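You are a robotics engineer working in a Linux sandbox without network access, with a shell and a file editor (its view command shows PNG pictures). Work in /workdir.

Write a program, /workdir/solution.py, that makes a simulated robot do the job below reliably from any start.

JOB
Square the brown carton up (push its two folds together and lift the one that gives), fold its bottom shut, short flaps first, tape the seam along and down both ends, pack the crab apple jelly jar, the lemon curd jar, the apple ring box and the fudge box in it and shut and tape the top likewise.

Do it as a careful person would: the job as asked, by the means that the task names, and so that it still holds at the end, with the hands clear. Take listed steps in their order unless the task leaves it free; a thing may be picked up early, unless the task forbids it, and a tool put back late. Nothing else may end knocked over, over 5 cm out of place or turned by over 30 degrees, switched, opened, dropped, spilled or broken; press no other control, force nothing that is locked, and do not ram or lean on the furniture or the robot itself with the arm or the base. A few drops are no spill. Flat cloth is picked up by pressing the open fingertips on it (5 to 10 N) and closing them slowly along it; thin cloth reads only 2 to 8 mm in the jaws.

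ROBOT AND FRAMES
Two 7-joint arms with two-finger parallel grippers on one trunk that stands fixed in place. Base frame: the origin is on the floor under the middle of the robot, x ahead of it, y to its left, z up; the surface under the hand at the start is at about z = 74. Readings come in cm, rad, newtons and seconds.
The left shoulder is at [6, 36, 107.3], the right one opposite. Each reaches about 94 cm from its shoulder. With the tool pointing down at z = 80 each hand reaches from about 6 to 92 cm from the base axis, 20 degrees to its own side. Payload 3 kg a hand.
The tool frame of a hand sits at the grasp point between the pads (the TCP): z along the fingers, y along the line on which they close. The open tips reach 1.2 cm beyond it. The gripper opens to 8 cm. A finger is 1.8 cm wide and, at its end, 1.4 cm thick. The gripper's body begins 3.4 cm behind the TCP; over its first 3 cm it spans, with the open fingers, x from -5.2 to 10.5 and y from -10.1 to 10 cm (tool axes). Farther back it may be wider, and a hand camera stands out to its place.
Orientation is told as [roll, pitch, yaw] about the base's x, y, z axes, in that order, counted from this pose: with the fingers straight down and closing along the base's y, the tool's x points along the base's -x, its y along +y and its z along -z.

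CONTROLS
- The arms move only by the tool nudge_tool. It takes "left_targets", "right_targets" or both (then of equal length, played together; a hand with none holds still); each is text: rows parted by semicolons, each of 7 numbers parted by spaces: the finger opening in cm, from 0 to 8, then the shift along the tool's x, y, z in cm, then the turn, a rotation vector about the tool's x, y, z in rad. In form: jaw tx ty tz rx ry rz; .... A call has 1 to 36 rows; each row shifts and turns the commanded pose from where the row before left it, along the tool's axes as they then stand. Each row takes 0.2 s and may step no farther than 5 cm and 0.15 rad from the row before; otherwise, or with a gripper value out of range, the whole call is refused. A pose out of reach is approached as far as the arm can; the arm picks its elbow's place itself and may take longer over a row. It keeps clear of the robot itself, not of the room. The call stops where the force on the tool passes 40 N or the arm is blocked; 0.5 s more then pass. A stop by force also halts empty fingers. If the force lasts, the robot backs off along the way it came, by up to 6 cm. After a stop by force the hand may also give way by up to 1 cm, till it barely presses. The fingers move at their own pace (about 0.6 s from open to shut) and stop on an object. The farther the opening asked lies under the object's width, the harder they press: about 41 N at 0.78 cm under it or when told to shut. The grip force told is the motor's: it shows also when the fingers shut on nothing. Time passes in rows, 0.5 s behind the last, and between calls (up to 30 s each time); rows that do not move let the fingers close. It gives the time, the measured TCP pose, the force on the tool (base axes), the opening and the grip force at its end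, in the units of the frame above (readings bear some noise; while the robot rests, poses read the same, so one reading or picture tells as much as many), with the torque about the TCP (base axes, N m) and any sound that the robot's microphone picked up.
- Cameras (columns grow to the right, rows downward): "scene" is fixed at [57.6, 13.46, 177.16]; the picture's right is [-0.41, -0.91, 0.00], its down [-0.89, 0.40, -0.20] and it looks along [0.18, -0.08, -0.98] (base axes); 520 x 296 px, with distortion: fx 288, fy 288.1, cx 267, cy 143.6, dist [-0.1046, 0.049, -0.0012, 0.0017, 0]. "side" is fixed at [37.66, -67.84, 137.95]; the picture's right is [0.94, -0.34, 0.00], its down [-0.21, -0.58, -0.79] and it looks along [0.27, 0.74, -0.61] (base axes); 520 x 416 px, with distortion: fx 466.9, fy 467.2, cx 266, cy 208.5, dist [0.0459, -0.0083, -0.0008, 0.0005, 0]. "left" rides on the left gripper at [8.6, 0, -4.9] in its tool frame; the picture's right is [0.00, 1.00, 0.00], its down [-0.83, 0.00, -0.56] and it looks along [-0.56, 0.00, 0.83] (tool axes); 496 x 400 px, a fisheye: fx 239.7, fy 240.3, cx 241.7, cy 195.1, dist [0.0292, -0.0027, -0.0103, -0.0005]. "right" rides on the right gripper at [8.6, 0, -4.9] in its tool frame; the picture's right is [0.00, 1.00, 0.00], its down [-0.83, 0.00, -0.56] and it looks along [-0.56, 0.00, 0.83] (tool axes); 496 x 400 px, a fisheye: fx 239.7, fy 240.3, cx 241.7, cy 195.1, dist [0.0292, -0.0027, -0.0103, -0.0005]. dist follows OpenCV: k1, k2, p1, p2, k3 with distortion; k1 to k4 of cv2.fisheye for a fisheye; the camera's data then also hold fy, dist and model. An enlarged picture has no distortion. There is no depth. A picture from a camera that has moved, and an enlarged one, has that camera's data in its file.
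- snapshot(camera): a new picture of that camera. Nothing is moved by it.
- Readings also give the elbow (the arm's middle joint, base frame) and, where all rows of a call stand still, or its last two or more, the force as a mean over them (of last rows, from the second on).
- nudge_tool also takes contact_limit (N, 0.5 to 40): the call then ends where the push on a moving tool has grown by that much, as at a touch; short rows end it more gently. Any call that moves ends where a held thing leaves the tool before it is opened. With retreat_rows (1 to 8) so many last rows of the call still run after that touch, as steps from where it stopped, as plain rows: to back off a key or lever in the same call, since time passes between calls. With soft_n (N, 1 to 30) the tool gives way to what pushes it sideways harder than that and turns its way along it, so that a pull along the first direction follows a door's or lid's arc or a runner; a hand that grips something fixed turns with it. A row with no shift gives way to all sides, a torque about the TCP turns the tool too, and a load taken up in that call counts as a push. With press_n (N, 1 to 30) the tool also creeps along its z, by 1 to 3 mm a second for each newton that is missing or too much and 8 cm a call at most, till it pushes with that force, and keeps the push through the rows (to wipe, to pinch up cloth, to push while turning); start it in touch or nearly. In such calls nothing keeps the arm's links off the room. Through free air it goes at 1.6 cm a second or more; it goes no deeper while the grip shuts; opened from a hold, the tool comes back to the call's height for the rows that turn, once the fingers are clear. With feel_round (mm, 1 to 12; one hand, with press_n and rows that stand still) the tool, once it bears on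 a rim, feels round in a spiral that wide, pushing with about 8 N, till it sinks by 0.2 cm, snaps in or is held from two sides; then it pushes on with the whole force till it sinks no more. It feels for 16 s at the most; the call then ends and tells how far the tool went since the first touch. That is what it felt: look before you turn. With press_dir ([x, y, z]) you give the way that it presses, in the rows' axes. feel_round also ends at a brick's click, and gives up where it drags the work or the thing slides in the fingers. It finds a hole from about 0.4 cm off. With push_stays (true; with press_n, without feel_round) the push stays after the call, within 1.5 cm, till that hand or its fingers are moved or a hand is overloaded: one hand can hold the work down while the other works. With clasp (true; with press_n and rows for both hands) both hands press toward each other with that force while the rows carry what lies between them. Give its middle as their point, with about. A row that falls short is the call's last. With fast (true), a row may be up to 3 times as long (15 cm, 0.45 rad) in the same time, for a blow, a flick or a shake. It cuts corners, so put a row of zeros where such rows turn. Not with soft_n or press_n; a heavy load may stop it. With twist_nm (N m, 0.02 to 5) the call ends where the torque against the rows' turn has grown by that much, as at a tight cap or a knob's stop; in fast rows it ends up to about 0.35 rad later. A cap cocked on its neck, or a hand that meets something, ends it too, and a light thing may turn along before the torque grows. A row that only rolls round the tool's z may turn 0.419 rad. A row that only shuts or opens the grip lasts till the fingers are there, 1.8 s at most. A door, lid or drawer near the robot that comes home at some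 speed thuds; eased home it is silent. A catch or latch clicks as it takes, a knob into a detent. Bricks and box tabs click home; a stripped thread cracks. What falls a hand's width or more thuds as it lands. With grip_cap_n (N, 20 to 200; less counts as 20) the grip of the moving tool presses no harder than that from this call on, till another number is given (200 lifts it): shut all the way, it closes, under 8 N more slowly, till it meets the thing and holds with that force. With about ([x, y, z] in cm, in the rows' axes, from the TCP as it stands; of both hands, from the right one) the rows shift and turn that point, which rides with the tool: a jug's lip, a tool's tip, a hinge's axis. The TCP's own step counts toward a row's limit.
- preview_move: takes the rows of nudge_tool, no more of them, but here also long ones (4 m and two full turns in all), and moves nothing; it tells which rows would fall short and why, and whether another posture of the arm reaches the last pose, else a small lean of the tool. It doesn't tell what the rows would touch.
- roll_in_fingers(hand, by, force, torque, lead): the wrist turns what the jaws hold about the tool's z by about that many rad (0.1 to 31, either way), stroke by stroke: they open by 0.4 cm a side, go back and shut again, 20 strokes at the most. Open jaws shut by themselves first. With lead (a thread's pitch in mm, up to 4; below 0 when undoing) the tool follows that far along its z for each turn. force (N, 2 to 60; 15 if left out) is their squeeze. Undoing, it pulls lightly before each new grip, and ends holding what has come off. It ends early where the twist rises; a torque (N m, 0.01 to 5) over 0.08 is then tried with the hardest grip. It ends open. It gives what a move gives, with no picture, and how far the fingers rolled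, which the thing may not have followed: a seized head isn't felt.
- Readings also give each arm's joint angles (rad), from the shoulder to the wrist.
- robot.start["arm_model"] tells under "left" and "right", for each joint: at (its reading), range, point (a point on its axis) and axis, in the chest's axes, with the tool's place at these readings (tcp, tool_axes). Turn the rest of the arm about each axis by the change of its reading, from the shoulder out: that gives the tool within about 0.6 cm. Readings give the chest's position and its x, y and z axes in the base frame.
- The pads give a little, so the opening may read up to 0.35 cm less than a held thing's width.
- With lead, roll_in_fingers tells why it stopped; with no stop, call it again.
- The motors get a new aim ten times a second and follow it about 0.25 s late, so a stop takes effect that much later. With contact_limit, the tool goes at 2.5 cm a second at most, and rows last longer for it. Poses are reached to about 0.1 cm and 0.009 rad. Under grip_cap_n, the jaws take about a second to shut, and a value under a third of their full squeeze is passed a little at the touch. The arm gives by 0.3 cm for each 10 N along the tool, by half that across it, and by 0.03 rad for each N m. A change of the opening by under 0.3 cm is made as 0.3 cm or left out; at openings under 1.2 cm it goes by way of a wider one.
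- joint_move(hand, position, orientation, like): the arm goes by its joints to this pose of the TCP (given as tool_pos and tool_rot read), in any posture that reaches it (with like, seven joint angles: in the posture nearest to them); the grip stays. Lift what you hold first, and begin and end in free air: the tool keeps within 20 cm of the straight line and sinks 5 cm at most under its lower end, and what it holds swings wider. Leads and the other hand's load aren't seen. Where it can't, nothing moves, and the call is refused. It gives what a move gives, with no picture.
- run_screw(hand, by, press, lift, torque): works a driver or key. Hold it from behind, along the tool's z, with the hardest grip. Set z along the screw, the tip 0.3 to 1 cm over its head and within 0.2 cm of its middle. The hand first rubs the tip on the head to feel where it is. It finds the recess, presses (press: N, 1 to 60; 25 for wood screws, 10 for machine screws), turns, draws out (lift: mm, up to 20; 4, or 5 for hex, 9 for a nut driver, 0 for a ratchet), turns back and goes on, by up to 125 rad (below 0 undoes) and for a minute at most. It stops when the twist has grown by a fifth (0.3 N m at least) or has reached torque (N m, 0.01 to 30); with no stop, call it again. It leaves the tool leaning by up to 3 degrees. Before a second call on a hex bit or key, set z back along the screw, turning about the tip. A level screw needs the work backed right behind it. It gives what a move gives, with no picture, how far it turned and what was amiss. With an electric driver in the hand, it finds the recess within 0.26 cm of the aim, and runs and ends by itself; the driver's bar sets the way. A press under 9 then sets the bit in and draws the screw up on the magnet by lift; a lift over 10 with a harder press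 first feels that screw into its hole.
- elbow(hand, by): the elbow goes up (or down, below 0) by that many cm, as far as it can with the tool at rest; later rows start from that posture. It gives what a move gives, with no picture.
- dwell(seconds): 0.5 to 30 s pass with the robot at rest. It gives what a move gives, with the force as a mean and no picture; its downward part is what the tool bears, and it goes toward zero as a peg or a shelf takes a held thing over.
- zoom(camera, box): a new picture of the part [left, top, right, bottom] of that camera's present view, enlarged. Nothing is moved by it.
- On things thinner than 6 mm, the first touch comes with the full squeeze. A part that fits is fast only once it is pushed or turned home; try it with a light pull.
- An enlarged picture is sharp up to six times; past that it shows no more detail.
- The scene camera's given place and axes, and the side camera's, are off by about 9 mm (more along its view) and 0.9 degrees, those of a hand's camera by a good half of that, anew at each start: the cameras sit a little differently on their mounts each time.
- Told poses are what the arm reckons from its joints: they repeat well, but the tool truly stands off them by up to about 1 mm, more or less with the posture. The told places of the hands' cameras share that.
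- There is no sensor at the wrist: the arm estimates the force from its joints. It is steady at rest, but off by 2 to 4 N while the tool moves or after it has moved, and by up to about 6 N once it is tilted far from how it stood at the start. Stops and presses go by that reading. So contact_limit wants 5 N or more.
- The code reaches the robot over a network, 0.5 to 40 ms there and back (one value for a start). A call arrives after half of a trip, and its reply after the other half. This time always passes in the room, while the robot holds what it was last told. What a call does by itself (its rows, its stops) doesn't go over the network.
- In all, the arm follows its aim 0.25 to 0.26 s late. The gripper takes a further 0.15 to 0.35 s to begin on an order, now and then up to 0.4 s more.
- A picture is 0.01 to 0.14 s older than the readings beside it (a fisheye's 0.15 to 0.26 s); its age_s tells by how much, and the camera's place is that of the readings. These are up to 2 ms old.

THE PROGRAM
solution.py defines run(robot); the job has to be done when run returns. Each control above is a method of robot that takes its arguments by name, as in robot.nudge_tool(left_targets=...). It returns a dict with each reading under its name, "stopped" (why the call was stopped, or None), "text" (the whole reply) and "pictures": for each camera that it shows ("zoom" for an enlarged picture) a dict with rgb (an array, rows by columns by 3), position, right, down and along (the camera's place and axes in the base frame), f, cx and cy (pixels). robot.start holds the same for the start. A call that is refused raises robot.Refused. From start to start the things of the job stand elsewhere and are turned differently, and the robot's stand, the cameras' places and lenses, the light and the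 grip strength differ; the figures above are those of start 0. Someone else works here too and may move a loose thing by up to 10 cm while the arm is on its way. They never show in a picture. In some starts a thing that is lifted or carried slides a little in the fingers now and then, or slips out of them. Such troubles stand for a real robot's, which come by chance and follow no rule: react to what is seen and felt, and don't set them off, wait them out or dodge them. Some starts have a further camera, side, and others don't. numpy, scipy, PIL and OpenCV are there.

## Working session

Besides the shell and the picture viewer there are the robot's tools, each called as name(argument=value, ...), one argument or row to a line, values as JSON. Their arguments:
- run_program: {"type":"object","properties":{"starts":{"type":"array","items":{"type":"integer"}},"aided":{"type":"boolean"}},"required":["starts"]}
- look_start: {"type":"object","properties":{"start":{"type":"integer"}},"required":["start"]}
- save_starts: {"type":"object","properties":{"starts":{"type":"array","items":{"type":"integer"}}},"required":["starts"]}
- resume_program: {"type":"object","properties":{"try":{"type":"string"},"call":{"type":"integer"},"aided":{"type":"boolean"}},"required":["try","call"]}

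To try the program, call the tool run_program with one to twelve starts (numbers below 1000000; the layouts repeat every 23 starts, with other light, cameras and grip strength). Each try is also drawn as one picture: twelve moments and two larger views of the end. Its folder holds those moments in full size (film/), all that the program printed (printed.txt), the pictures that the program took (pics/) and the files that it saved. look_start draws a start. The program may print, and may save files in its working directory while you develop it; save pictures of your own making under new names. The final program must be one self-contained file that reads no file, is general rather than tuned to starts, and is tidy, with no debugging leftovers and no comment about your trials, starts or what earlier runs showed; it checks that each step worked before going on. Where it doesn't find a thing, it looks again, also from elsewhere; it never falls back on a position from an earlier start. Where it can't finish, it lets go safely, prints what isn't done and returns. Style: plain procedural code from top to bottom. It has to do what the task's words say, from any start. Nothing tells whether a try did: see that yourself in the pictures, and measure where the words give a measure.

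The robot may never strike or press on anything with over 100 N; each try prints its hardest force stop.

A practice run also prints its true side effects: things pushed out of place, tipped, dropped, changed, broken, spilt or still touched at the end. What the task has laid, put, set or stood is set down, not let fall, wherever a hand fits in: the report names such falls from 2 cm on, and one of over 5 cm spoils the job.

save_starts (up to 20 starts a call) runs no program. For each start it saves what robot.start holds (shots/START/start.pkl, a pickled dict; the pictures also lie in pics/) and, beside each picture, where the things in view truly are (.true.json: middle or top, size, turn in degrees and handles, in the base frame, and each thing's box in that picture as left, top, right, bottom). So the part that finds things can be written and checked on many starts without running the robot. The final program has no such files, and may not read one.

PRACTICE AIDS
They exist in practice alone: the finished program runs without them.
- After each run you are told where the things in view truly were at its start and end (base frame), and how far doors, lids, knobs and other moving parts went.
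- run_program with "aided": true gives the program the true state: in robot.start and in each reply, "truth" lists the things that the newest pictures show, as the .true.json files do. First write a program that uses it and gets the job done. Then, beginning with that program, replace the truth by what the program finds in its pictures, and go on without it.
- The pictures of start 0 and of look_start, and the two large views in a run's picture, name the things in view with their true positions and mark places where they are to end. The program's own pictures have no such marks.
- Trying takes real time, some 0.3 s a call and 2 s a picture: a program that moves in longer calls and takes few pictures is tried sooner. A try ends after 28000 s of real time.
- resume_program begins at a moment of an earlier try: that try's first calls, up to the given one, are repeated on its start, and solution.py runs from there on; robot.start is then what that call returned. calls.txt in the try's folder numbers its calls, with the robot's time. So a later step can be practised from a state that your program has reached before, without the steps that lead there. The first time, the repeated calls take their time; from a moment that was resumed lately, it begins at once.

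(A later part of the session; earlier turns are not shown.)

```bash
cd /workdir; cat src/b2_find.py; cat src/dbg.py
```

```text
# ---------------------------------------------------------------- finding things

GRID = np.dstack([*np.mgrid[40:101, -80:81], np.full((61, 161), TABLE)])      # the table's plane, cm by cm


def view_pose(eye, target):
    sight = np.asarray(target, float) - eye
    r = frame(sight, np.cross(UP, sight)) @ rot([0, 1, 0], CAMERA_TILT - SIGHT)
    return eye - r @ CAMERA_AT, r


def look(*hands):
    wait(0.5)
    for hand in HANDS:
        if np.linalg.norm(pose(hand)[0] - S['cmd'][hand][0]) > 0.15 and S['jaw'][hand] > 0:
            S['cmd'][hand] = pose(hand)
    return [make_view(h, S['robot'].snapshot(camera=h)['pictures'][h]) for h in hands or HANDS]


def look_round(higher):
    """Views of the whole table, from three places for each hand."""
    views = []
    for eye, target in (((52, 32, 40), (72, 30, 0)), ((66, 28, 32), (71, -2, 0)), ((82, 27, 30), (69, 0, 0))):
        eye, target = np.add(eye, [-higher, higher / 2, TABLE + higher]), np.add(target, [0, higher, TABLE])
        travel({h: within_reach(h, *view_pose(eye * [1, SIDE[h], 1], target * [1, SIDE[h], 1])) for h in HANDS}, 28, jaw=8)
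        views += look()
    return views


def look_at(hand, place, height):
    """Views of a place on the table from three sides."""
    views, target = [], at(place, 0, 0, 0)
    for turn in (-55, 0, 55):
        eye = target + height * (UP - 0.55 * heading(bearing(target - shoulder(hand)) + turn))
        travel({hand: within_reach(hand, *view_pose(eye, target))}, height, jaw=8)
        views += look(hand)
    return views


def coloured(view, colour):
    red, blue = view['red'], view['blue']
    return (view['light'] > 14) & {
        'table': lambda: (red > -0.12) & (red < 0.07 + 0.3 * blue) & (abs(blue) < 0.24),
        'brown': lambda: (red > 0.2) & (red < 0.7) & (blue < -0.02) & (red > 0.15 - 0.3 * blue),
        'orange': lambda: (red > 0.55) & (red < 1.05) & (blue < -0.6) & (red > 0.3 - 0.25 * blue),
        'red': lambda: (red > 0.33) & (red * view['light'] > 32) & (blue > 0.37 - 0.62 * red) & (blue < 0.2 + 0.2 * red),
        'yellow': lambda: (red > 0.07) & (red < 0.17 - 0.25 * blue) & (blue < -0.3),
        'green': lambda: (red < -0.05) & (red < 0.03 + 0.3 * blue) & (blue < -0.13 - 0.5 * view['shade']),
        'purple': lambda: (red > 0.29) & (blue > 0.43) & (blue > 0.7 * red),
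    }[colour]()


def over_table(view, height=0, margin=0):
    x, y = on_plane(view, height)
    near, right, left = S['table']
    return (x > near - margin) & (x < near + 42 + margin) & (y > right - margin) & (y < left + margin)


def on_grid(views, masks, height):
    """For each point of the grid, the share of the views seeing it in which it lies in the mask. Near views count most."""
    hits, seen = 0, 0
    for view, mask in zip(views, masks):
        pixels, weight = project(view, GRID + height * UP), np.linalg.norm(GRID - view['eye'], axis=2) ** -3
        hits = hits + weight * sample(cv2.blur(np.float32(mask), (3, 3)), pixels)
        seen = seen + weight * sample(view['light'] > 3, pixels)
    return hits / np.maximum(seen, 1e-7)


def densest(views, masks, height, radius, count=1):
    """The spots on the table, at a height over it, round which the masks lie densest."""
    density = cv2.GaussianBlur(on_grid(views, masks, height), (0, 0), radius / 2)
    peaks = (density == cv2.dilate(density, np.ones((7, 7)))) & (density >= 0.3 * density.max())
    return GRID[peaks][np.argsort(-density[peaks])[:count], :2]


def find_table(views):
    """The table's near edge and its ends, and how far each point of the grid is from anything but bare table."""
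    bare = np.uint8(on_grid(views, [coloured(v, 'table') for v in views], 0) > 0.45)
    _, labels, stats, _ = cv2.connectedComponentsWithStats(cv2.morphologyEx(bare, cv2.MORPH_OPEN, np.ones((3, 3))))
    top = np.isin(labels, [k for k, area in enumerate(stats[:, 4]) if k and area > 400])
    if not top.any():
        raise Failed('the table is not to be seen')
    x, y = np.where(top, GRID[..., 0], 999), np.where(top, GRID[..., 1], np.nan)[22:45]
    S['table'] = np.percentile(x.min(axis=0)[top.any(axis=0)], 35), np.nanpercentile(np.nanmin(y, axis=1), 20), np.nanpercentile(np.nanmax(y, axis=1), 80)
    S['room'] = cv2.distanceTransform(np.pad(np.uint8(top), 1), cv2.DIST_L2, 5)[1:-1, 1:-1]


def best_cover(views, scores, model, starts, steps):
    return max((cover(views, scores, model, q, steps) for q in starts), key=lambda result: result[1])[0]


def grown(mask, pixels):
    return cv2.dilate(np.uint8(mask), np.ones((2 * pixels + 1,) * 2)) > 0


def share(masks, areas):
    return sum((mask & area).sum() for mask, area in zip(masks, areas)) / max(sum(area.sum() for area in areas), 400)


def share_of(views, masks, solids):
    return share(masks, [silhouette(view, solids) for view in views])


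def find_gun(views):
    """The gun is known by its red parts: the handle and the hub of the roll."""
    def red_parts(q):
        return lying_gun([*(q[:2] - (rot(UP, q[2]) @ ROLL_AT)[:2]), q[2]])[:2]

    red = [coloured(v, 'red') & over_table(v, 4) for v in views]
    starts = [[*hub, yaw] for hub in densest(views, red, 5, 6, 3) for yaw in range(-80, 81, 20)]
    place = best_cover(views, [np.where(mask, 1.0, -0.5) for mask in red], red_parts, starts, [1, 1, 5])
    place[:2] -= (rot(UP, place[2]) @ ROLL_AT)[:2]
    place, _ = fit_edges(views, lying_gun, place, [0.5, 0.5, 2])
    return place if min(share_of(views, red, [part]) for part in lying_gun(place)[:2]) > 0.45 else None


def own_colour(name, view):
    """Where a view shows a good's colour, with its lettering and pattern filled in."""
    return binary_fill_holes(cv2.morphologyEx(np.uint8(coloured(view, GOODS[name]['colour'])), cv2.MORPH_CLOSE, np.ones((5, 5))))


def sizes(name):
    """A good's length, width and height as it stands; one that may have fallen can lie on any of its sides."""
    length, width, height = size = GOODS[name]['size']
    if name not in S['fallen']:
        return [S['size'][name]]
    return {size, (max(length, height), min(length, height), width), (max(width, height), min(width, height), length)}


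def find_good(name, views):
    """A good is a patch of its colour and shape that ends at its outline."""
    def model(q):
        return good_model(q, size)

    own = telling = [own_colour(name, v) for v in views]
    if GOODS[name]['colour'] == 'red':
        gun = find_gun(views)
        gun = lying_gun(S['at'][GUN] if gun is None else gun)
        telling = [mask & ~grown(silhouette(v, gun), 4) for v, mask in zip(views, own)]
    bare = [(coloured(v, 'table') | ~grown(~coloured(v, 'brown'), 3)) & ~mask for v, mask in zip(views, own)]
    scores = [np.where(mask, 1.0, np.where(other, -1.0, 0.1)) for mask, other in zip(telling, bare)]
    middles = densest(views, [mask & over_table(v, 3, 3) for v, mask in zip(views, telling)], S['size'][name][2] * 0.6, 4, 4)
    found, best = None, 0
    for middle, size in itertools.product(middles, sizes(name)):
        turn = 0 if size[0] == size[1] else 12
        place = best_cover(views, scores, model, [[*middle, yaw] for yaw in range(0, 180, 45 if turn else 180)], [1, 1, turn])
        place, _ = fit_edges(views, model, place, [0.3, 0.3, 4], sigmas=(3, 2, 2, 1.4))
        inside = [silhouette(v, model(place)) for v in views]
        around = [silhouette(v, good_model(place, np.add(size, [5, 5, 1]))) & ~grown(area, 2) for v, area in zip(views, inside)]
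        worth = sum(score[area].sum() for score, area in zip(scores, inside))
        S.setdefault('shares', []).append(np.round([*place[:2], share(telling, inside), share(bare, inside), share(telling, around), worth, _, *size], 2).tolist())  # DEV
        if worth > best and share(telling, inside) > 0.22 + share(telling, around) and share(bare, inside) < 0.18:
            found, best, S['size'][name] = place, worth, size
    return found


def locate(name, views):
    """Find the gun or a good in the views, or else by looking round the table."""
    for higher in tries('the %s is not to be found' % name, 4):
        if higher:
            views = look_round(3 * higher)
        place = find_gun(views) if name == GUN else find_good(name, views)
        if place is not None:
            S['at'][name] = place
            return place


def is_packed(name, views, q):
    length, width, height = S['size'][name]
    inside = block(*footing(q), (-LONG / 2, LONG / 2), (-SHORT / 2, SHORT / 2), (height, height + 0.5))
    print('packed', name, share_of(views, [own_colour(name, v) for v in views], [inside]) * LONG * SHORT / length / width)
    return share_of(views, [own_colour(name, v) for v in views], [inside]) * LONG * SHORT > 0.22 * length * width


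def carton_scores(views):
    scores = []
    for view in views:
        card = coloured(view, 'brown') | coloured(view, 'orange')
        scores.append(np.where(card, over_table(view), np.where(coloured(view, 'table'), -1.0, -0.3)))
    return scores


def calibrate(views):
    """Find the flat carton and, from how it looks from all sides, how each camera sits on its hand."""
    def model(q):
        return lying_carton([*q[:3], FLAT])

    def mount(view, q):
        return q[3:9] if view['hand'] == 'left' else q[9:]

    middle = densest(views, [coloured(v, 'brown') & over_table(v) for v in views], 1, 16)[0]
    place = best_cover(views, carton_scores(views), model, [[*middle, yaw] for yaw in (60, 90, 120)], [2, 2, 6])
    q, found = fit_edges(views, model, [*place, *np.zeros(12)], [1, 1, 2] + [0.4] * 12, (7, 6, 5, 4, 3, 3, 2, 2, 1.4, 1.4, 1, 1), mount)
    MOUNT.update(left=q[3:9], right=q[9:])
    return np.array([*q[:3], FLAT]), found + agreement(views, model(q)) - 1


def flap_angle(views, scores, q, hinge, k):
    """Try one flap at all angles and give that at which its rim lies on edges and its face on card."""
    angles = np.arange(-96, 91, 3)
    others = [solid for n, solid in enumerate(upright_carton(q, hinge)) if n != 3 * k + 1]
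    flaps = np.array([upright_carton([*q[:4 + k], angle, *q[5 + k:]], hinge)[3 * k + 1] for angle in angles])
    root, tip = (flaps[:, :, :2] + flaps[:, :, :1:-1]).transpose(1, 2, 0, 3) / 2
    way = np.linspace(0.15, 0.9, 10)[:, None, None]
    rim, ahead = (np.concatenate([a + (b - a) * t for a, b in ((root[0], tip[0]), (root[1], tip[1]), tip)]).reshape(-1, 3)
                  for t in (way, way + 0.01))
    worth = np.zeros(len(angles))
    for view, score in zip(views, scores):
        pixels = project(view, rim)
        sure = edge_offsets(view, pixels, square_to(project(view, ahead) - pixels), 1.6)[1]
        worth += (visible(view, rim, others) * (sure - 0.4)).reshape(-1, len(angles)).sum(axis=0)
        left = np.where(silhouette(view, others, 2), 0, score[::2, ::2])
        worth += [left[silhouette(view, [flap], 2)].sum() / 100 for flap in flaps]
    return angles[(worth - 2.0 * (abs(angles - q[4 + k]) > 12)).argmax()]


def agreement(views, solids):
    """How well a model of the carton fits: the share of it that shows card, less the card on the table that it leaves out."""
    inside = [silhouette(view, solids) for view in views]
    halo = [grown(area, 20) & ~area for area in inside]
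    scores = carton_scores(views)
    wrong = sum((area & (score == -1)).sum() + (ring & (score == 1)).sum() for area, ring, score in zip(inside, halo, scores))
    return 1 - wrong / max(sum(area.sum() for area in inside), 1)


def find_carton(views, guess, hinge):
    """Fit the carton from a guess on. Gives its numbers and how well they fit."""
    def model(q):
        return upright_carton(q, hinge) if hinge else lying_carton(q)

    scores = carton_scores(views)
    steps, doubt = ([2, 2, 6, 0, 0, 0, 0, 0], [0.5, 0.5, 2, 2, 5, 5, 5, 5]) if hinge else ([2, 2, 6, 10], [0.5, 0.5, 2, 3])
    q = guess
    for _ in range(3):
        q, found = fit_edges(views, model, cover(views, scores, model, q, steps)[0], doubt)
        scanned = q.copy()
        for k in (1, 3, 0, 2) if hinge else ():
            scanned[4 + k] = flap_angle(views, scores, scanned, hinge, k)
        if abs(scanned - q).max() < 8:
            break
        q = scanned
    return q, found + agreement(views, model(q)) - 1


def is_taped(views, q, hinge):
    """Whether, along the seam and down each end, both halves of the tape's track differ from the card beside it."""
    def contrast(view, a, z, run):
        points = np.array([[at(q, a, b + db, hinge + z) + d * run for db in (-0.3, 0, 0.3) for d in (-0.5, 0, 0.5)] for b in (-1.1, -3.9, 1.1, 3.9)])
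        level = np.log(sample(view['rgb'], project(view, points)).mean(axis=1) + 20)
        return np.linalg.norm(level[::2] - level[1::2], axis=1).min()

    seam = [max(contrast(view, a, CARD, heading(q[2])) for view in views) for a in range(-9, 10)]
    ends = [np.median([contrast(view, side * (LONG / 2 + CARD), -z, UP) for z in (2.0, 2.6, 3.2)]) for side, view in zip((1, -1), views)]
    print('tape', np.round(min(seam), 2), np.round(ends, 2))
    return min(seam) > 0.2 and min(ends) > 0.09
# ---- development only
import pickle, time as _time
from PIL import Image
TRUE = {}
_print = print
def print(*a):
    # everything goes to a file; only the essentials to the reply
    with open('log.txt', 'a') as f: _print(*a, file=f)
    if str(a[0]).startswith(('Trouble', 'Stopped', 'Not done', 'The ')):
        _said[0] += 1
        if _said[0] < 4 or not str(a[0]).startswith(('Trouble', 'The r', 'The l')): _print('t%.0f' % S['now']['time'], str(a[0]).replace('a move did not finish: ', '')[:90])
def _note_truth(r):
    return {t['name'].replace('brown carton ', ''): t for t in r.get('truth', [])}
_n = [0]
_look = look
def look(*hands):
    real = S['robot']; R = {}
    class Spy:
        Refused = real.Refused
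        def dwell(s, **k): return real.dwell(**k)
        def snapshot(s, camera): R[camera] = real.snapshot(camera=camera); return R[camera]
    S['robot'] = Spy()
    try: views = _look(*hands)
    finally: S['robot'] = real
    TRUE.clear()
    for r in R.values(): TRUE.update(_note_truth(r))
    _n[0] += 1
    S['dump'] = dict(pics={h: dict(r['pictures'][h]) for h, r in R.items()}, truth=TRUE, poses={h: pose(h) for h in HANDS}, time=S['now']['time'],
                     mount={h: m.copy() for h, m in MOUNT.items()}, table=S.get('table'), at=S['at'], room=S.get('room'))
    dump()
    return views
def dump(**more):
    S['dump'].update(more); pickle.dump(S['dump'], open('look%02d.pkl' % _n[0], 'wb'))
_said = [0]
_call = call
_new = ['']
def call(control, **k):
    r = _call(control, **k); _new[0] += ' '.join(l for l in r['text'].split('\n') if 'heard' in l).replace('heard: ', ' ')
    import sys
    f, names = sys._getframe(1), []
    while f and f.f_code.co_name != 'run': names.append(f.f_code.co_name); f = f.f_back
    with open('joints.txt', 'a') as j:
        _print('t%.0f' % r['time'], '<'.join([n for n in names if n not in ('follow', 'go', 'both', 'attempt')][:3]), *['%s %s p%s F%s g%.2f/%.0f' % (h[0], np.round(r[h + '_joint angles'], 2).tolist(), np.round(pose(h)[0], 1).tolist(), np.int32(force(h)).tolist(), gap(h), r[h + '_grip_force']) for h in HANDS], file=j)
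    if r['stopped']: print('  stopped t%.0f' % r['time'], r['stopped'])
    return r
def heard():
    h = _new[0]; _new[0] = ''
    return h
def log(tag):
    print(tag, 't%.0f' % S['now']['time'], *['%s F%s d%s g%.2f' % (h[0], np.round(force(h)).astype(int).tolist(), np.round(pose(h)[0] - S['cmd'][h][0], 2).tolist(), gap(h)) for h in HANDS], heard())
def true_lying(T):
    if 'back wall' in T and ('left wall' in T or 'right wall' in T):
        w = T.get('left wall') or T['right wall']
        yaw = 90 + wrap(bearing(T['back wall']['axis']), 180)
        th = 180 - T['back wall']['now']
        c = np.array(T['back wall']['centre']) + SHORT / 2 * cos(th) * heading(yaw)
        return np.array([c[0], c[1], yaw, th])
def true_upright(T, guess, hinge):
    e = 'bottom' if hinge > 12 else 'top'
    N = ['%s %s flap' % (k, e) for k in ('left', 'right', 'front', 'back')]
    if not all(n in T for n in N[2:]): return None
    f, b = T[N[2]], T[N[3]]
    c = (np.array(f['pivot']) + b['pivot']) / 2
    yaw = guess[2] + wrap(bearing(f['axis']) - guess[2], 180)
    d = np.array(f['pivot']) - c
    q = np.array([c[0], c[1], yaw, wrap(bearing(d) - yaw - 90, 180), *guess[4:]], float)
    for n in N:
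        if n in T:
            k = int(round((bearing(np.array(T[n]['pivot']) - c) - yaw) / 90)) % 4
            q[4 + k] = T[n]['now']
    return q
_see, _locate, _calibrate, _find_carton, _is_packed = see, locate, calibrate, find_carton, is_packed
def _compare(tag, q, t, extra='', **more):
    dump(kind=tag, true=t, found=q, **more)
    print('look %d t%.0f' % (_n[0], S['now']['time']), tag, np.round(q, 1).tolist(), 'err', None if t is None else np.round(q - t, 1).tolist(), extra, heard())
_merits = []
def find_carton(*a):
    q, m = _find_carton(*a); _merits.append(round(float(m), 2)); return q, m
def see(*guesses):
    _merits.clear()
    try: q, hinge = _see(*guesses)
    except Failed: print('merits', _merits); raise
    _compare('upright' if hinge else 'lying', q, true_upright(TRUE, q, hinge) if hinge else true_lying(TRUE), str(_merits), guess=guesses[0][0], hinge=hinge)
    return q, hinge
def locate(name, views):
    q = _locate(name, views); g = TRUE.get('red tape gun' if name == GUN else name)
    t = g and (np.array([*g['handles'][0][:2], g['yaw']]) if name == GUN else np.array([*g['centre'][:2], q[2] + wrap(g['yaw'] - q[2], 180) * ('box' in name)]))
    _compare('gun' if name == GUN else name, q, t, ('tilt %s z %.1f' % (g['tilt'], g['centre'][2] - TABLE) if g and g.get('tilt') else '') + (' size %s' % (S['size'][name],) if name in S['fallen'] else ''), fallen=name in S['fallen']); return q
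def calibrate(views):
    q, found = _calibrate(views)
    print('mount', [np.round(m, 2).tolist() for m in MOUNT.values()], 'merit %.2f' % found, 'table', np.array(S['table']))
    _compare('flat', q, true_lying(TRUE)); return q, found


def restore(run, n):
    import glob
    D = pickle.load(open(glob.glob('/workdir/runs/%s*/look%02d.pkl' % (run, n))[0], 'rb'))
    MOUNT.update(D['mount']); S.update({k: D[k] for k in ('table', 'at', 'room')})
    S['jaw'] = {h: 0.0 if S['now'][h + '_grip_force'] > 10 else min(8.0, round(gap(h), 1)) for h in HANDS}
    for h in HANDS: S.setdefault(('green', h), (np.array([-0.2, -0.3]), 140))
    return D
def gun_state(q=None, hinge=0):
    g = _note_truth(S['robot'].snapshot(camera='left')).get('red tape gun')
    if not g: return ''
    p, r = pose('left'); G = r @ GUN_IN_HAND
    H = G.T @ (np.array(g['handles'][0]) - p) + GRIP_AT; C = G.T @ (np.array(g['centre']) - p) + GRIP_AT
    d = C - H
    twist, tilt = bearing(d) - 10.8, math.degrees(math.asin(d[2] / np.linalg.norm(d)))
    out = 'H%s twist %.1f tilt %.1f' % (np.round(H, 1).tolist(), twist, tilt)
    if q is not None:
        R = rot(UP, twist) @ rot([0, 1, 0], -tilt)
        w = p + G @ (C + R @ (ROLLER_AT - [9.39, 1.79, 0]) - GRIP_AT) - at(q, 0, 0, hinge)
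        out += ' roller %.2f %.2f %.2f' % (w @ heading(q[2]), w @ heading(q[2] + 90), w[2])
    return out
def glog(tag, q, hinge):
    f = force('left')
    (p, r), (pc, rc) = pose('left'), S['cmd']['left']
    w = Rot.from_matrix(r @ rc.T).as_rotvec() / 0.0003; B = np.array([heading(q[2]), heading(q[2] + 90), UP])
    print(tag, 'F', np.round(B @ f).astype(int).tolist(), 'd', np.round(B @ (p - pc), 2).tolist(), 'M', np.round(B @ w).astype(int).tolist(), 'g%.2f' % gap('left'), gun_state(q, hinge) if GUN_STATE else '', heard())
GUN_STATE = False
```

```bash
cd /workdir; cat src/b_vision.py
```

```text
# ---------------------------------------------------------------- pictures

FOCAL, CENTRE, SIZE = 280.0, np.array([400.0, 190.0]), (800, 350)
SIGHT = 13.0                # a view is aimed so far above its camera's axis, which keeps the fingers out of it
CAMERA_AT, CAMERA_TILT = np.array([8.6, 0.0, -4.9]), 34.0
PIXELS = np.dstack([*((np.mgrid[:SIZE[1], :SIZE[0]][::-1] - CENTRE[:, None, None]) / FOCAL), np.ones(SIZE[::-1])])
RIM = 0.12                  # the card's edges show so much farther out than its folds
MOUNT = {hand: np.zeros(6) for hand in HANDS}       # by how much each camera is off its told place and axes


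def make_view(hand, picture):
    """A hand camera's picture without its distortion, with its hues measured against the table's."""
    tilt = rot([1, 0, 0], SIGHT)
    ray = PIXELS @ tilt.T
    spread = np.hypot(ray[..., 0], ray[..., 1]) + 1e-9
    angle = np.arctan2(spread, ray[..., 2])
    scale = angle * np.polyval([*picture['dist'][::-1], 1], angle ** 2) / spread
    rgb = cv2.remap(picture['rgb'].astype(np.float32), np.float32(ray[..., 0] * scale * picture['f'] + picture['cx']),
                    np.float32(ray[..., 1] * scale * picture['fy'] + picture['cy']), cv2.INTER_CUBIC)
    rgb = cv2.GaussianBlur(np.maximum(rgb, 0), (0, 0), 0.7)
    view = dict(hand=hand, rgb=rgb, eye=np.array(picture['position']),
                axes=tilt.T @ np.array([picture['right'], picture['down'], picture['along']]))
    level = np.log(cv2.GaussianBlur(rgb, (0, 0), 1.0) + 6)
    hue = level[..., [0, 2]] - level[..., [1]]
    x, y = on_plane(view, 0)
    green = (x > 58) & (x < 90) & (abs(y) < 55) & (hue.max(axis=2) < -0.05)
    if green.sum() > 3000:
        S['green', hand] = np.median(hue[green], axis=0), np.median(rgb[green, 1])
    view['red'], view['blue'] = np.moveaxis(hue - S['green', hand][0], 2, 0)
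    view['light'] = rgb.max(axis=2)
    view['shade'] = np.clip(1 - view['light'] / S['green', hand][1], 0, 0.6)
    return view


def camera(view, mount=None):
    mount = MOUNT[view['hand']] if mount is None else mount
    return view['eye'] + mount[:3] @ view['axes'], Rot.from_rotvec(np.radians(mount[3:])).as_matrix() @ view['axes']


def project(view, points, mount=None):
    eye, axes = camera(view, mount)
    seen = (points - eye) @ axes.T
    return seen[..., :2] / np.maximum(seen[..., 2:], 0.5) * FOCAL + CENTRE


def on_plane(view, height):
    """For each pixel, the x and y that it shows at a height over the table."""
    eye, axes = camera(view)
    ray = PIXELS @ axes
    return np.moveaxis(eye[:2] + ray[..., :2] * (TABLE + height - eye[2]) / np.minimum(ray[..., 2:], -1e-3), 2, 0)


def sample(image, pixels):
    pixels = np.float32(pixels)
    return cv2.remap(np.float32(image), pixels[..., 0], pixels[..., 1], cv2.INTER_LINEAR)


# ---------------------------------------------------------------- models: lists of prisms, each as its two end faces

def block(origin, axes, *spans):
    (x0, x1), (y0, y1), (z0, z1) = spans
    return origin + np.array([[[x0, y0, z], [x1, y0, z], [x1, y1, z], [x0, y1, z]] for z in (z0, z1)]) @ np.array(axes)


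def drum(origin, axes, centre, radius, span):
    ring = np.arange(0, 360, 18)
    return origin + np.array([np.column_stack([centre[0] + radius * cos(ring), centre[1] + radius * sin(ring), ring * 0 + z])
                              for z in span]) @ np.array(axes)


def footing(place):
    return at(place, 0, 0, 0), (heading(place[2]), heading(place[2] + 90), UP)


def carton_walls(origin, along, across, axis, flaps, under):
    """The walls round an axis, with the flaps at the axis' end and at its start folded in by their angles."""
    corners = [origin + a * LONG / 2 * along + b * SHORT / 2 * across for a, b in ((1, -1), (1, 1), (-1, 1), (-1, -1), (1, -1))]
    solids, thick = [], (-CARD / 2, CARD / 2)
    for k, angle in enumerate(flaps):
        run = unit(corners[k + 1] - corners[k])
        out = np.cross(run, axis)
        middle = (corners[k] + corners[k + 1] + CARD * out) / 2
        half, high = (LONG / 2 + RIM, WALL / 2) if k % 2 else (SHORT / 2 + RIM, WALL / 2 - STEP)
        solids.append(block(middle, (run, out, axis), (-half, half), thick, (-high, high)))
        for end, fold in ((axis, angle), (-axis, under)):
            solids.append(block(middle + high * end, (run, out * cos(fold) + end * sin(fold), end * cos(fold) - out * sin(fold)),
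                                (SLOT - half, half - SLOT), thick, (0, FLAP + 2 * RIM)))
    return solids


def lying_carton(q):
    """The carton on a long wall: the place of its middle and the angle by which it is opened."""
    along = heading(q[2])
    across = UP * sin(q[3]) - along * cos(q[3])
    return carton_walls(at(q, 0, 0, CARD + SHORT / 2 * sin(q[3])), along, across, np.cross(along, UP), [0] * 4, 0)


def upright_carton(q, hinge):
    """The carton on its open or its shut flaps: its place, its skew and the angles of its upper flaps."""
    origin = at(q, 0, 0, hinge + RIM - WALL / 2)
    return carton_walls(origin, heading(q[2]), heading(q[2] + 90 + q[3]), UP, q[4:], 0 if hinge == ON_FLAPS else 90)


def good_model(q, size):
    """A standing jar, a lying jar or a box."""
    (origin, axes), (length, width, height) = footing(q), size
    if width == length:
        return [drum(origin, axes, (0, 0), width / 2 - 0.13, (0.15, height))]
    if width == height:
        return [drum(origin, np.roll(axes, -1, axis=0), (0, width / 2), width / 2 - 0.13, (-length / 2, length / 2))]
    return [block(origin, axes, (-length / 2, length / 2), (-width / 2, width / 2), (0, height))]


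def gun_model(origin, axes):
    return [block(origin, axes, (-6, 7), (-1.1, 1.1), (-1.5, 1.5)), drum(origin, axes, ROLL_AT, 3.8, (2.3, 2.5)),
            drum(origin, axes, ROLL_AT, 5.5, (-2.4, 2.4)), drum(origin, axes, ROLLER_AT, ROLLER, (-2.5, 2.5))]


def lying_gun(q):
    return gun_model(at(q, 0, 0, GUN_AXIS), footing(q)[1])


# ---------------------------------------------------------------- fitting models to views

def silhouette(view, solids, shrink=1):
    mask = np.zeros((SIZE[1] // shrink, SIZE[0] // shrink), np.uint8)
    for solid in solids:
        pixels = np.clip((project(view, solid.reshape(-1, 3)) + 0.5) / shrink - 0.5, -2000, 2000)
        cv2.fillConvexPoly(mask, cv2.convexHull(np.int32(pixels * 8)), 1, shift=3)
    return mask > 0


def cover(views, scores, model, q, steps):
    """Change the model's numbers in ever finer steps until its silhouettes cover the most score."""
    scores = [cv2.resize(np.float32(score), (SIZE[0] // 2, SIZE[1] // 2), interpolation=cv2.INTER_AREA) for score in scores]

    def worth(numbers):
        solids = model(numbers)
        return sum(score[silhouette(view, solids, 2)].sum() for view, score in zip(views, scores))

    q = np.array(q, float)
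    best = worth(q)
    for scale in (1, 0.5, 0.25, 0.12):
        for _ in range(8):
            before = best
            for change in np.vstack([np.diag(steps), -np.diag(steps)]) * scale:
                if change.any() and (value := worth(q + change)) > best:
                    q, best = q + change, value
            if best == before:
                break
    return q, best


def visible(view, points, solids):
    """Which of the points lie in the view with none of the solids before them."""
    eye, pixels = camera(view)[0], project(view, points)
    seen = np.all((pixels > 12) & (pixels < np.array(SIZE) - 12), axis=1)
    for solid in solids:
        planes = ConvexHull(solid.reshape(-1, 3)).equations
        rate = (points - eye) @ planes[:, :3].T
        reach = -(planes[:, :3] @ eye + planes[:, 3] + 0.01) / np.where(abs(rate) < 1e-9, 1e-9, rate)
        seen &= np.where(rate < 0, reach, 0).max(axis=1) > np.where(rate >= 0, reach, 1).min(axis=1).clip(None, 1)
    return seen


def edge_points(view, solids):
    """Points on the edges that the view shows, as the two corners that they lie between and their share of the way."""
    corners = np.vstack([solid.reshape(-1, 3) for solid in solids])
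    pairs, first = [], 0
    for solid in solids:
        n = solid.shape[1]
        pairs += [(first + face + k, first + face + (k + 1) % n) for face in (0, n) for k in range(n)]
        pairs += [(first + k, first + n + k) for k in range(n) if n == 4]
        first += 2 * n
    pairs = np.array(pairs)
    counts = np.rint(np.linalg.norm(corners[pairs[:, 0]] - corners[pairs[:, 1]], axis=1) / 0.8).astype(int)
    way = np.concatenate([(np.arange(n) + 0.5) / max(n, 1) for n in counts])[:, None]
    start, end = np.repeat(pairs, counts, axis=0).T
    seen = visible(view, corners[start] * (1 - way) + corners[end] * way, solids)
    return start[seen], end[seen], way[seen]


def square_to(runs):
    return runs[:, ::-1] * [1, -1] / (np.linalg.norm(runs, axis=1, keepdims=True) + 1e-9)


def edge_offsets(view, pixels, normals, sigma):
    """How far along its normal each point lies from the picture's edges nearby, and how sure that is."""
    offsets = np.arange(-math.ceil(2.5 * sigma) - 2, math.ceil(2.5 * sigma) + 3)
    line = pixels[:, None] + offsets[None, :, None] * normals[:, None]
    beside = 1.5 * normals[:, None, ::-1] * [1, -1]
    level = np.log(sum(sample(view['rgb'], line + k * beside) for k in (-1, 0, 1)) / 3 + 20)
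    slope = level[:, 2:] - level[:, :-2]
    mean = slope.mean(axis=2)
    strength = np.sqrt(mean ** 2 + 3 * ((slope - mean[..., None]) ** 2).sum(axis=2))
    before, here, after = strength[:, :-2], strength[:, 1:-1], strength[:, 2:]
    where = offsets[2:-2] + np.clip((before - after) / np.minimum(before - 2 * here + after, -1e-6) / 2, -0.5, 0.5)
    weight = ((here > before) & (here >= after)) * np.minimum(here / 0.25, 1) ** 2 * np.exp(-where ** 2 / (2 * sigma ** 2))
    total = weight.sum(axis=1)
    return (weight * where).sum(axis=1) / (total + 1e-9), total / (total + 0.15)


def fit_edges(views, model, q, doubt, sigmas=(4, 3, 2, 2, 1.4, 1.4, 1, 1), mount=None):
    """Move the model's edges onto those in the views; doubt tells how far each number may be off. Gives the share of edges found too."""
    q, start_q, doubt = np.array(q, float), np.array(q, float), np.array(doubt, float)
    for sigma in sigmas:
        variants = [q] + list(q + 0.01 * np.diag(doubt))
        corners = [np.vstack([solid.reshape(-1, 3) for solid in model(v)]) for v in variants]
        normal_matrix, right_side, found = np.eye(len(q)), (start_q - q) / doubt, []
        for view in views:
            start, end, way = edge_points(view, model(q))
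            if not len(start):
                continue
            pixels = np.array([project(view, c[start] * (1 - way) + c[end] * way, mount and mount(view, v))
                               for c, v in zip(corners, variants)])
            run = project(view, corners[0][start] * (0.99 - way) + corners[0][end] * (way + 0.01), mount and mount(view, q)) - pixels[0]
            normals = square_to(run)
            offset, sure = edge_offsets(view, pixels[0], normals, sigma)
            effect = ((pixels[1:] - pixels[0]) * normals).sum(axis=2) / 0.01
            normal_matrix += effect * sure @ effect.T / (3 * sigma) ** 2
            right_side += effect * sure @ offset / (3 * sigma) ** 2
            found.append(sure)
        q += np.linalg.solve(normal_matrix, right_side) * doubt
    return q, np.concatenate(found).mean() if found else 0.0
```

```bash
cd /workdir; ls runs | tail -12; cat runs/071_start125/log.txt; ls runs/071_start125 runs/071_start125/film; cat runs/071_start125/printed.txt | tail -30
```

```text
069_start124
069_start125
069_start126
069_start127
069_start128
070_start109
070_start118
070_start123
070_start125
071_start109
071_start118
071_start125
mount [[-0.07, -0.05, 0.15, 0.31, 0.15, 0.17], [-0.31, -0.32, -0.45, 0.19, 0.41, 0.28]] merit 0.58 table [ 58. -66.  68.]
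look 3 t11 flat [69.0, -6.3, 103.2, 2.0] err [0.1, 0.0, -0.2, 0.0]  
look 3 t11 gun [76.4, 38.9, -2.8] err [0.0, 0.1, 1.2]  
look 3 t11 crab apple jelly jar [64.1, 31.9, 0.0] err [-0.1, 0.2, 0.0]  
look 3 t11 lemon curd jar [60.3, -32.0, -0.0] err [-0.1, 0.0, 0.0]  
look 3 t11 apple ring box [91.9, 23.2, 93.1] err [0.0, 0.3, -0.9]  
look 3 t11 fudge box [79.3, -31.6, 110.6] err [0.1, -0.1, -1.4]  
park lemon curd jar [ 65. -50.] 1.3
look 4 t23 lemon curd jar [60.2, -31.9, -0.0] err [-0.2, 0.1, 0.0]  
shut on lemon curd jar 5.0 lean 0 yaw 14 t29 l F[-1, 2, -3] d[0.02, -0.03, -0.04] g8.00 r F[0, -2, 1] d[-0.0, -0.03, 0.06] g4.93 
picked lemon curd jar t30 l F[-1, 2, -3] d[0.04, -0.03, -0.07] g8.00 r F[1, 1, -3] d[-0.02, -0.03, -0.02] g4.93 
put lemon curd jar None [-0.01 -0.01  0.12] t36 l F[0, 2, -3] d[0.03, -0.02, -0.04] g8.00 r F[1, 1, 1] d[-0.01, -0.01, 0.02] g4.93 
park fudge box [ 79. -50.] 1.3
look 5 t44 fudge box [79.2, -31.5, -67.8] err [-0.0, 0.0, 0.2]  
shut on fudge box 4.5 lean 0 yaw -68 t50 l F[0, -1, -4] d[0.03, -0.03, -0.04] g8.00 r F[2, -2, 1] d[0.01, 0.03, 0.06] g4.35 
picked fudge box t50 l F[0, -1, -4] d[0.04, -0.03, -0.06] g8.00 r F[2, -2, -2] d[-0.03, 0.1, -0.03] g4.35 
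put fudge box None [-0.04 -0.01  0.1 ] t58 l F[0, 0, -4] d[0.03, -0.02, -0.04] g8.00 r F[2, 1, 1] d[-0.04, -0.01, 0.0] g4.35 
park apple ring box [67. 47.] 1.2
look 6 t66 apple ring box [91.6, 22.9, -85.5] err [-0.3, 0.0, 0.5]  
shut on apple ring box 4.0 lean 42 yaw -55 t74 l F[-2, -2, -5] d[-0.02, -0.01, 0.04] g0.00 r F[2, -1, 1] d[0.01, 0.06, 0.04] g5.47 
Trouble: the apple ring box is not between the fingers
look 9 t94 apple ring box [96.9, 20.6, 94.4] err [-0.0, -0.0, -0.6]  size (7.5, 4.0, 6.0) 
Trouble: a move did not finish: left hand out of reach, approached as far as the arm can: row 10 (row 10: the arm is stretched; short by 0.7 cm and 0.0 rad)
Trouble: a move did not finish: left hand out of reach, approached as far as the arm can: row 6 (row 6: the arm is stretched; short by 0.6 cm and 0.0 rad)
look 10 t114 apple ring box [96.6, 20.6, -85.4] err [-0.3, -0.0, -0.4]  
Trouble: a move did not finish: left hand out of reach, approached as far as the arm can: row 1 (row 1: the arm is stretched; short by 4.0 cm and 0.0 rad)
look 11 t124 apple ring box [96.6, 20.6, -85.2] err [-0.3, -0.0, -0.2]  
Trouble: a move did not finish: left hand out of reach, approached as far as the arm can: row 1 (row 1: the arm is stretched; short by 1.0 cm and 0.0 rad)
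Stopped the apple ring box cannot be moved out of the way
runs/071_start125:
calls.txt
film
film.png
joints.txt
log.txt
look01.pkl
look02.pkl
look03.pkl
look04.pkl
look05.pkl
look06.pkl
look07.pkl
look08.pkl
look09.pkl
look10.pkl
look11.pkl
look12.pkl
pics
printed.txt
solution.py

runs/071_start125/film:
00_0s.png
01_22s.png
02_29s.png
03_43s.png
04_56s.png
05_71s.png
06_76s.png
07_89s.png
08_104s.png
09_115s.png
10_123s.png
11_136s.png
t76 Trouble: the apple ring box is not between the fingers
t97 Trouble: left hand out of reach, approached as far as the arm can: row 10 (row 10: the arm
t106 Trouble: left hand out of reach, approached as far as the arm can: row 6 (row 6: the arm i
t131 Stopped
```

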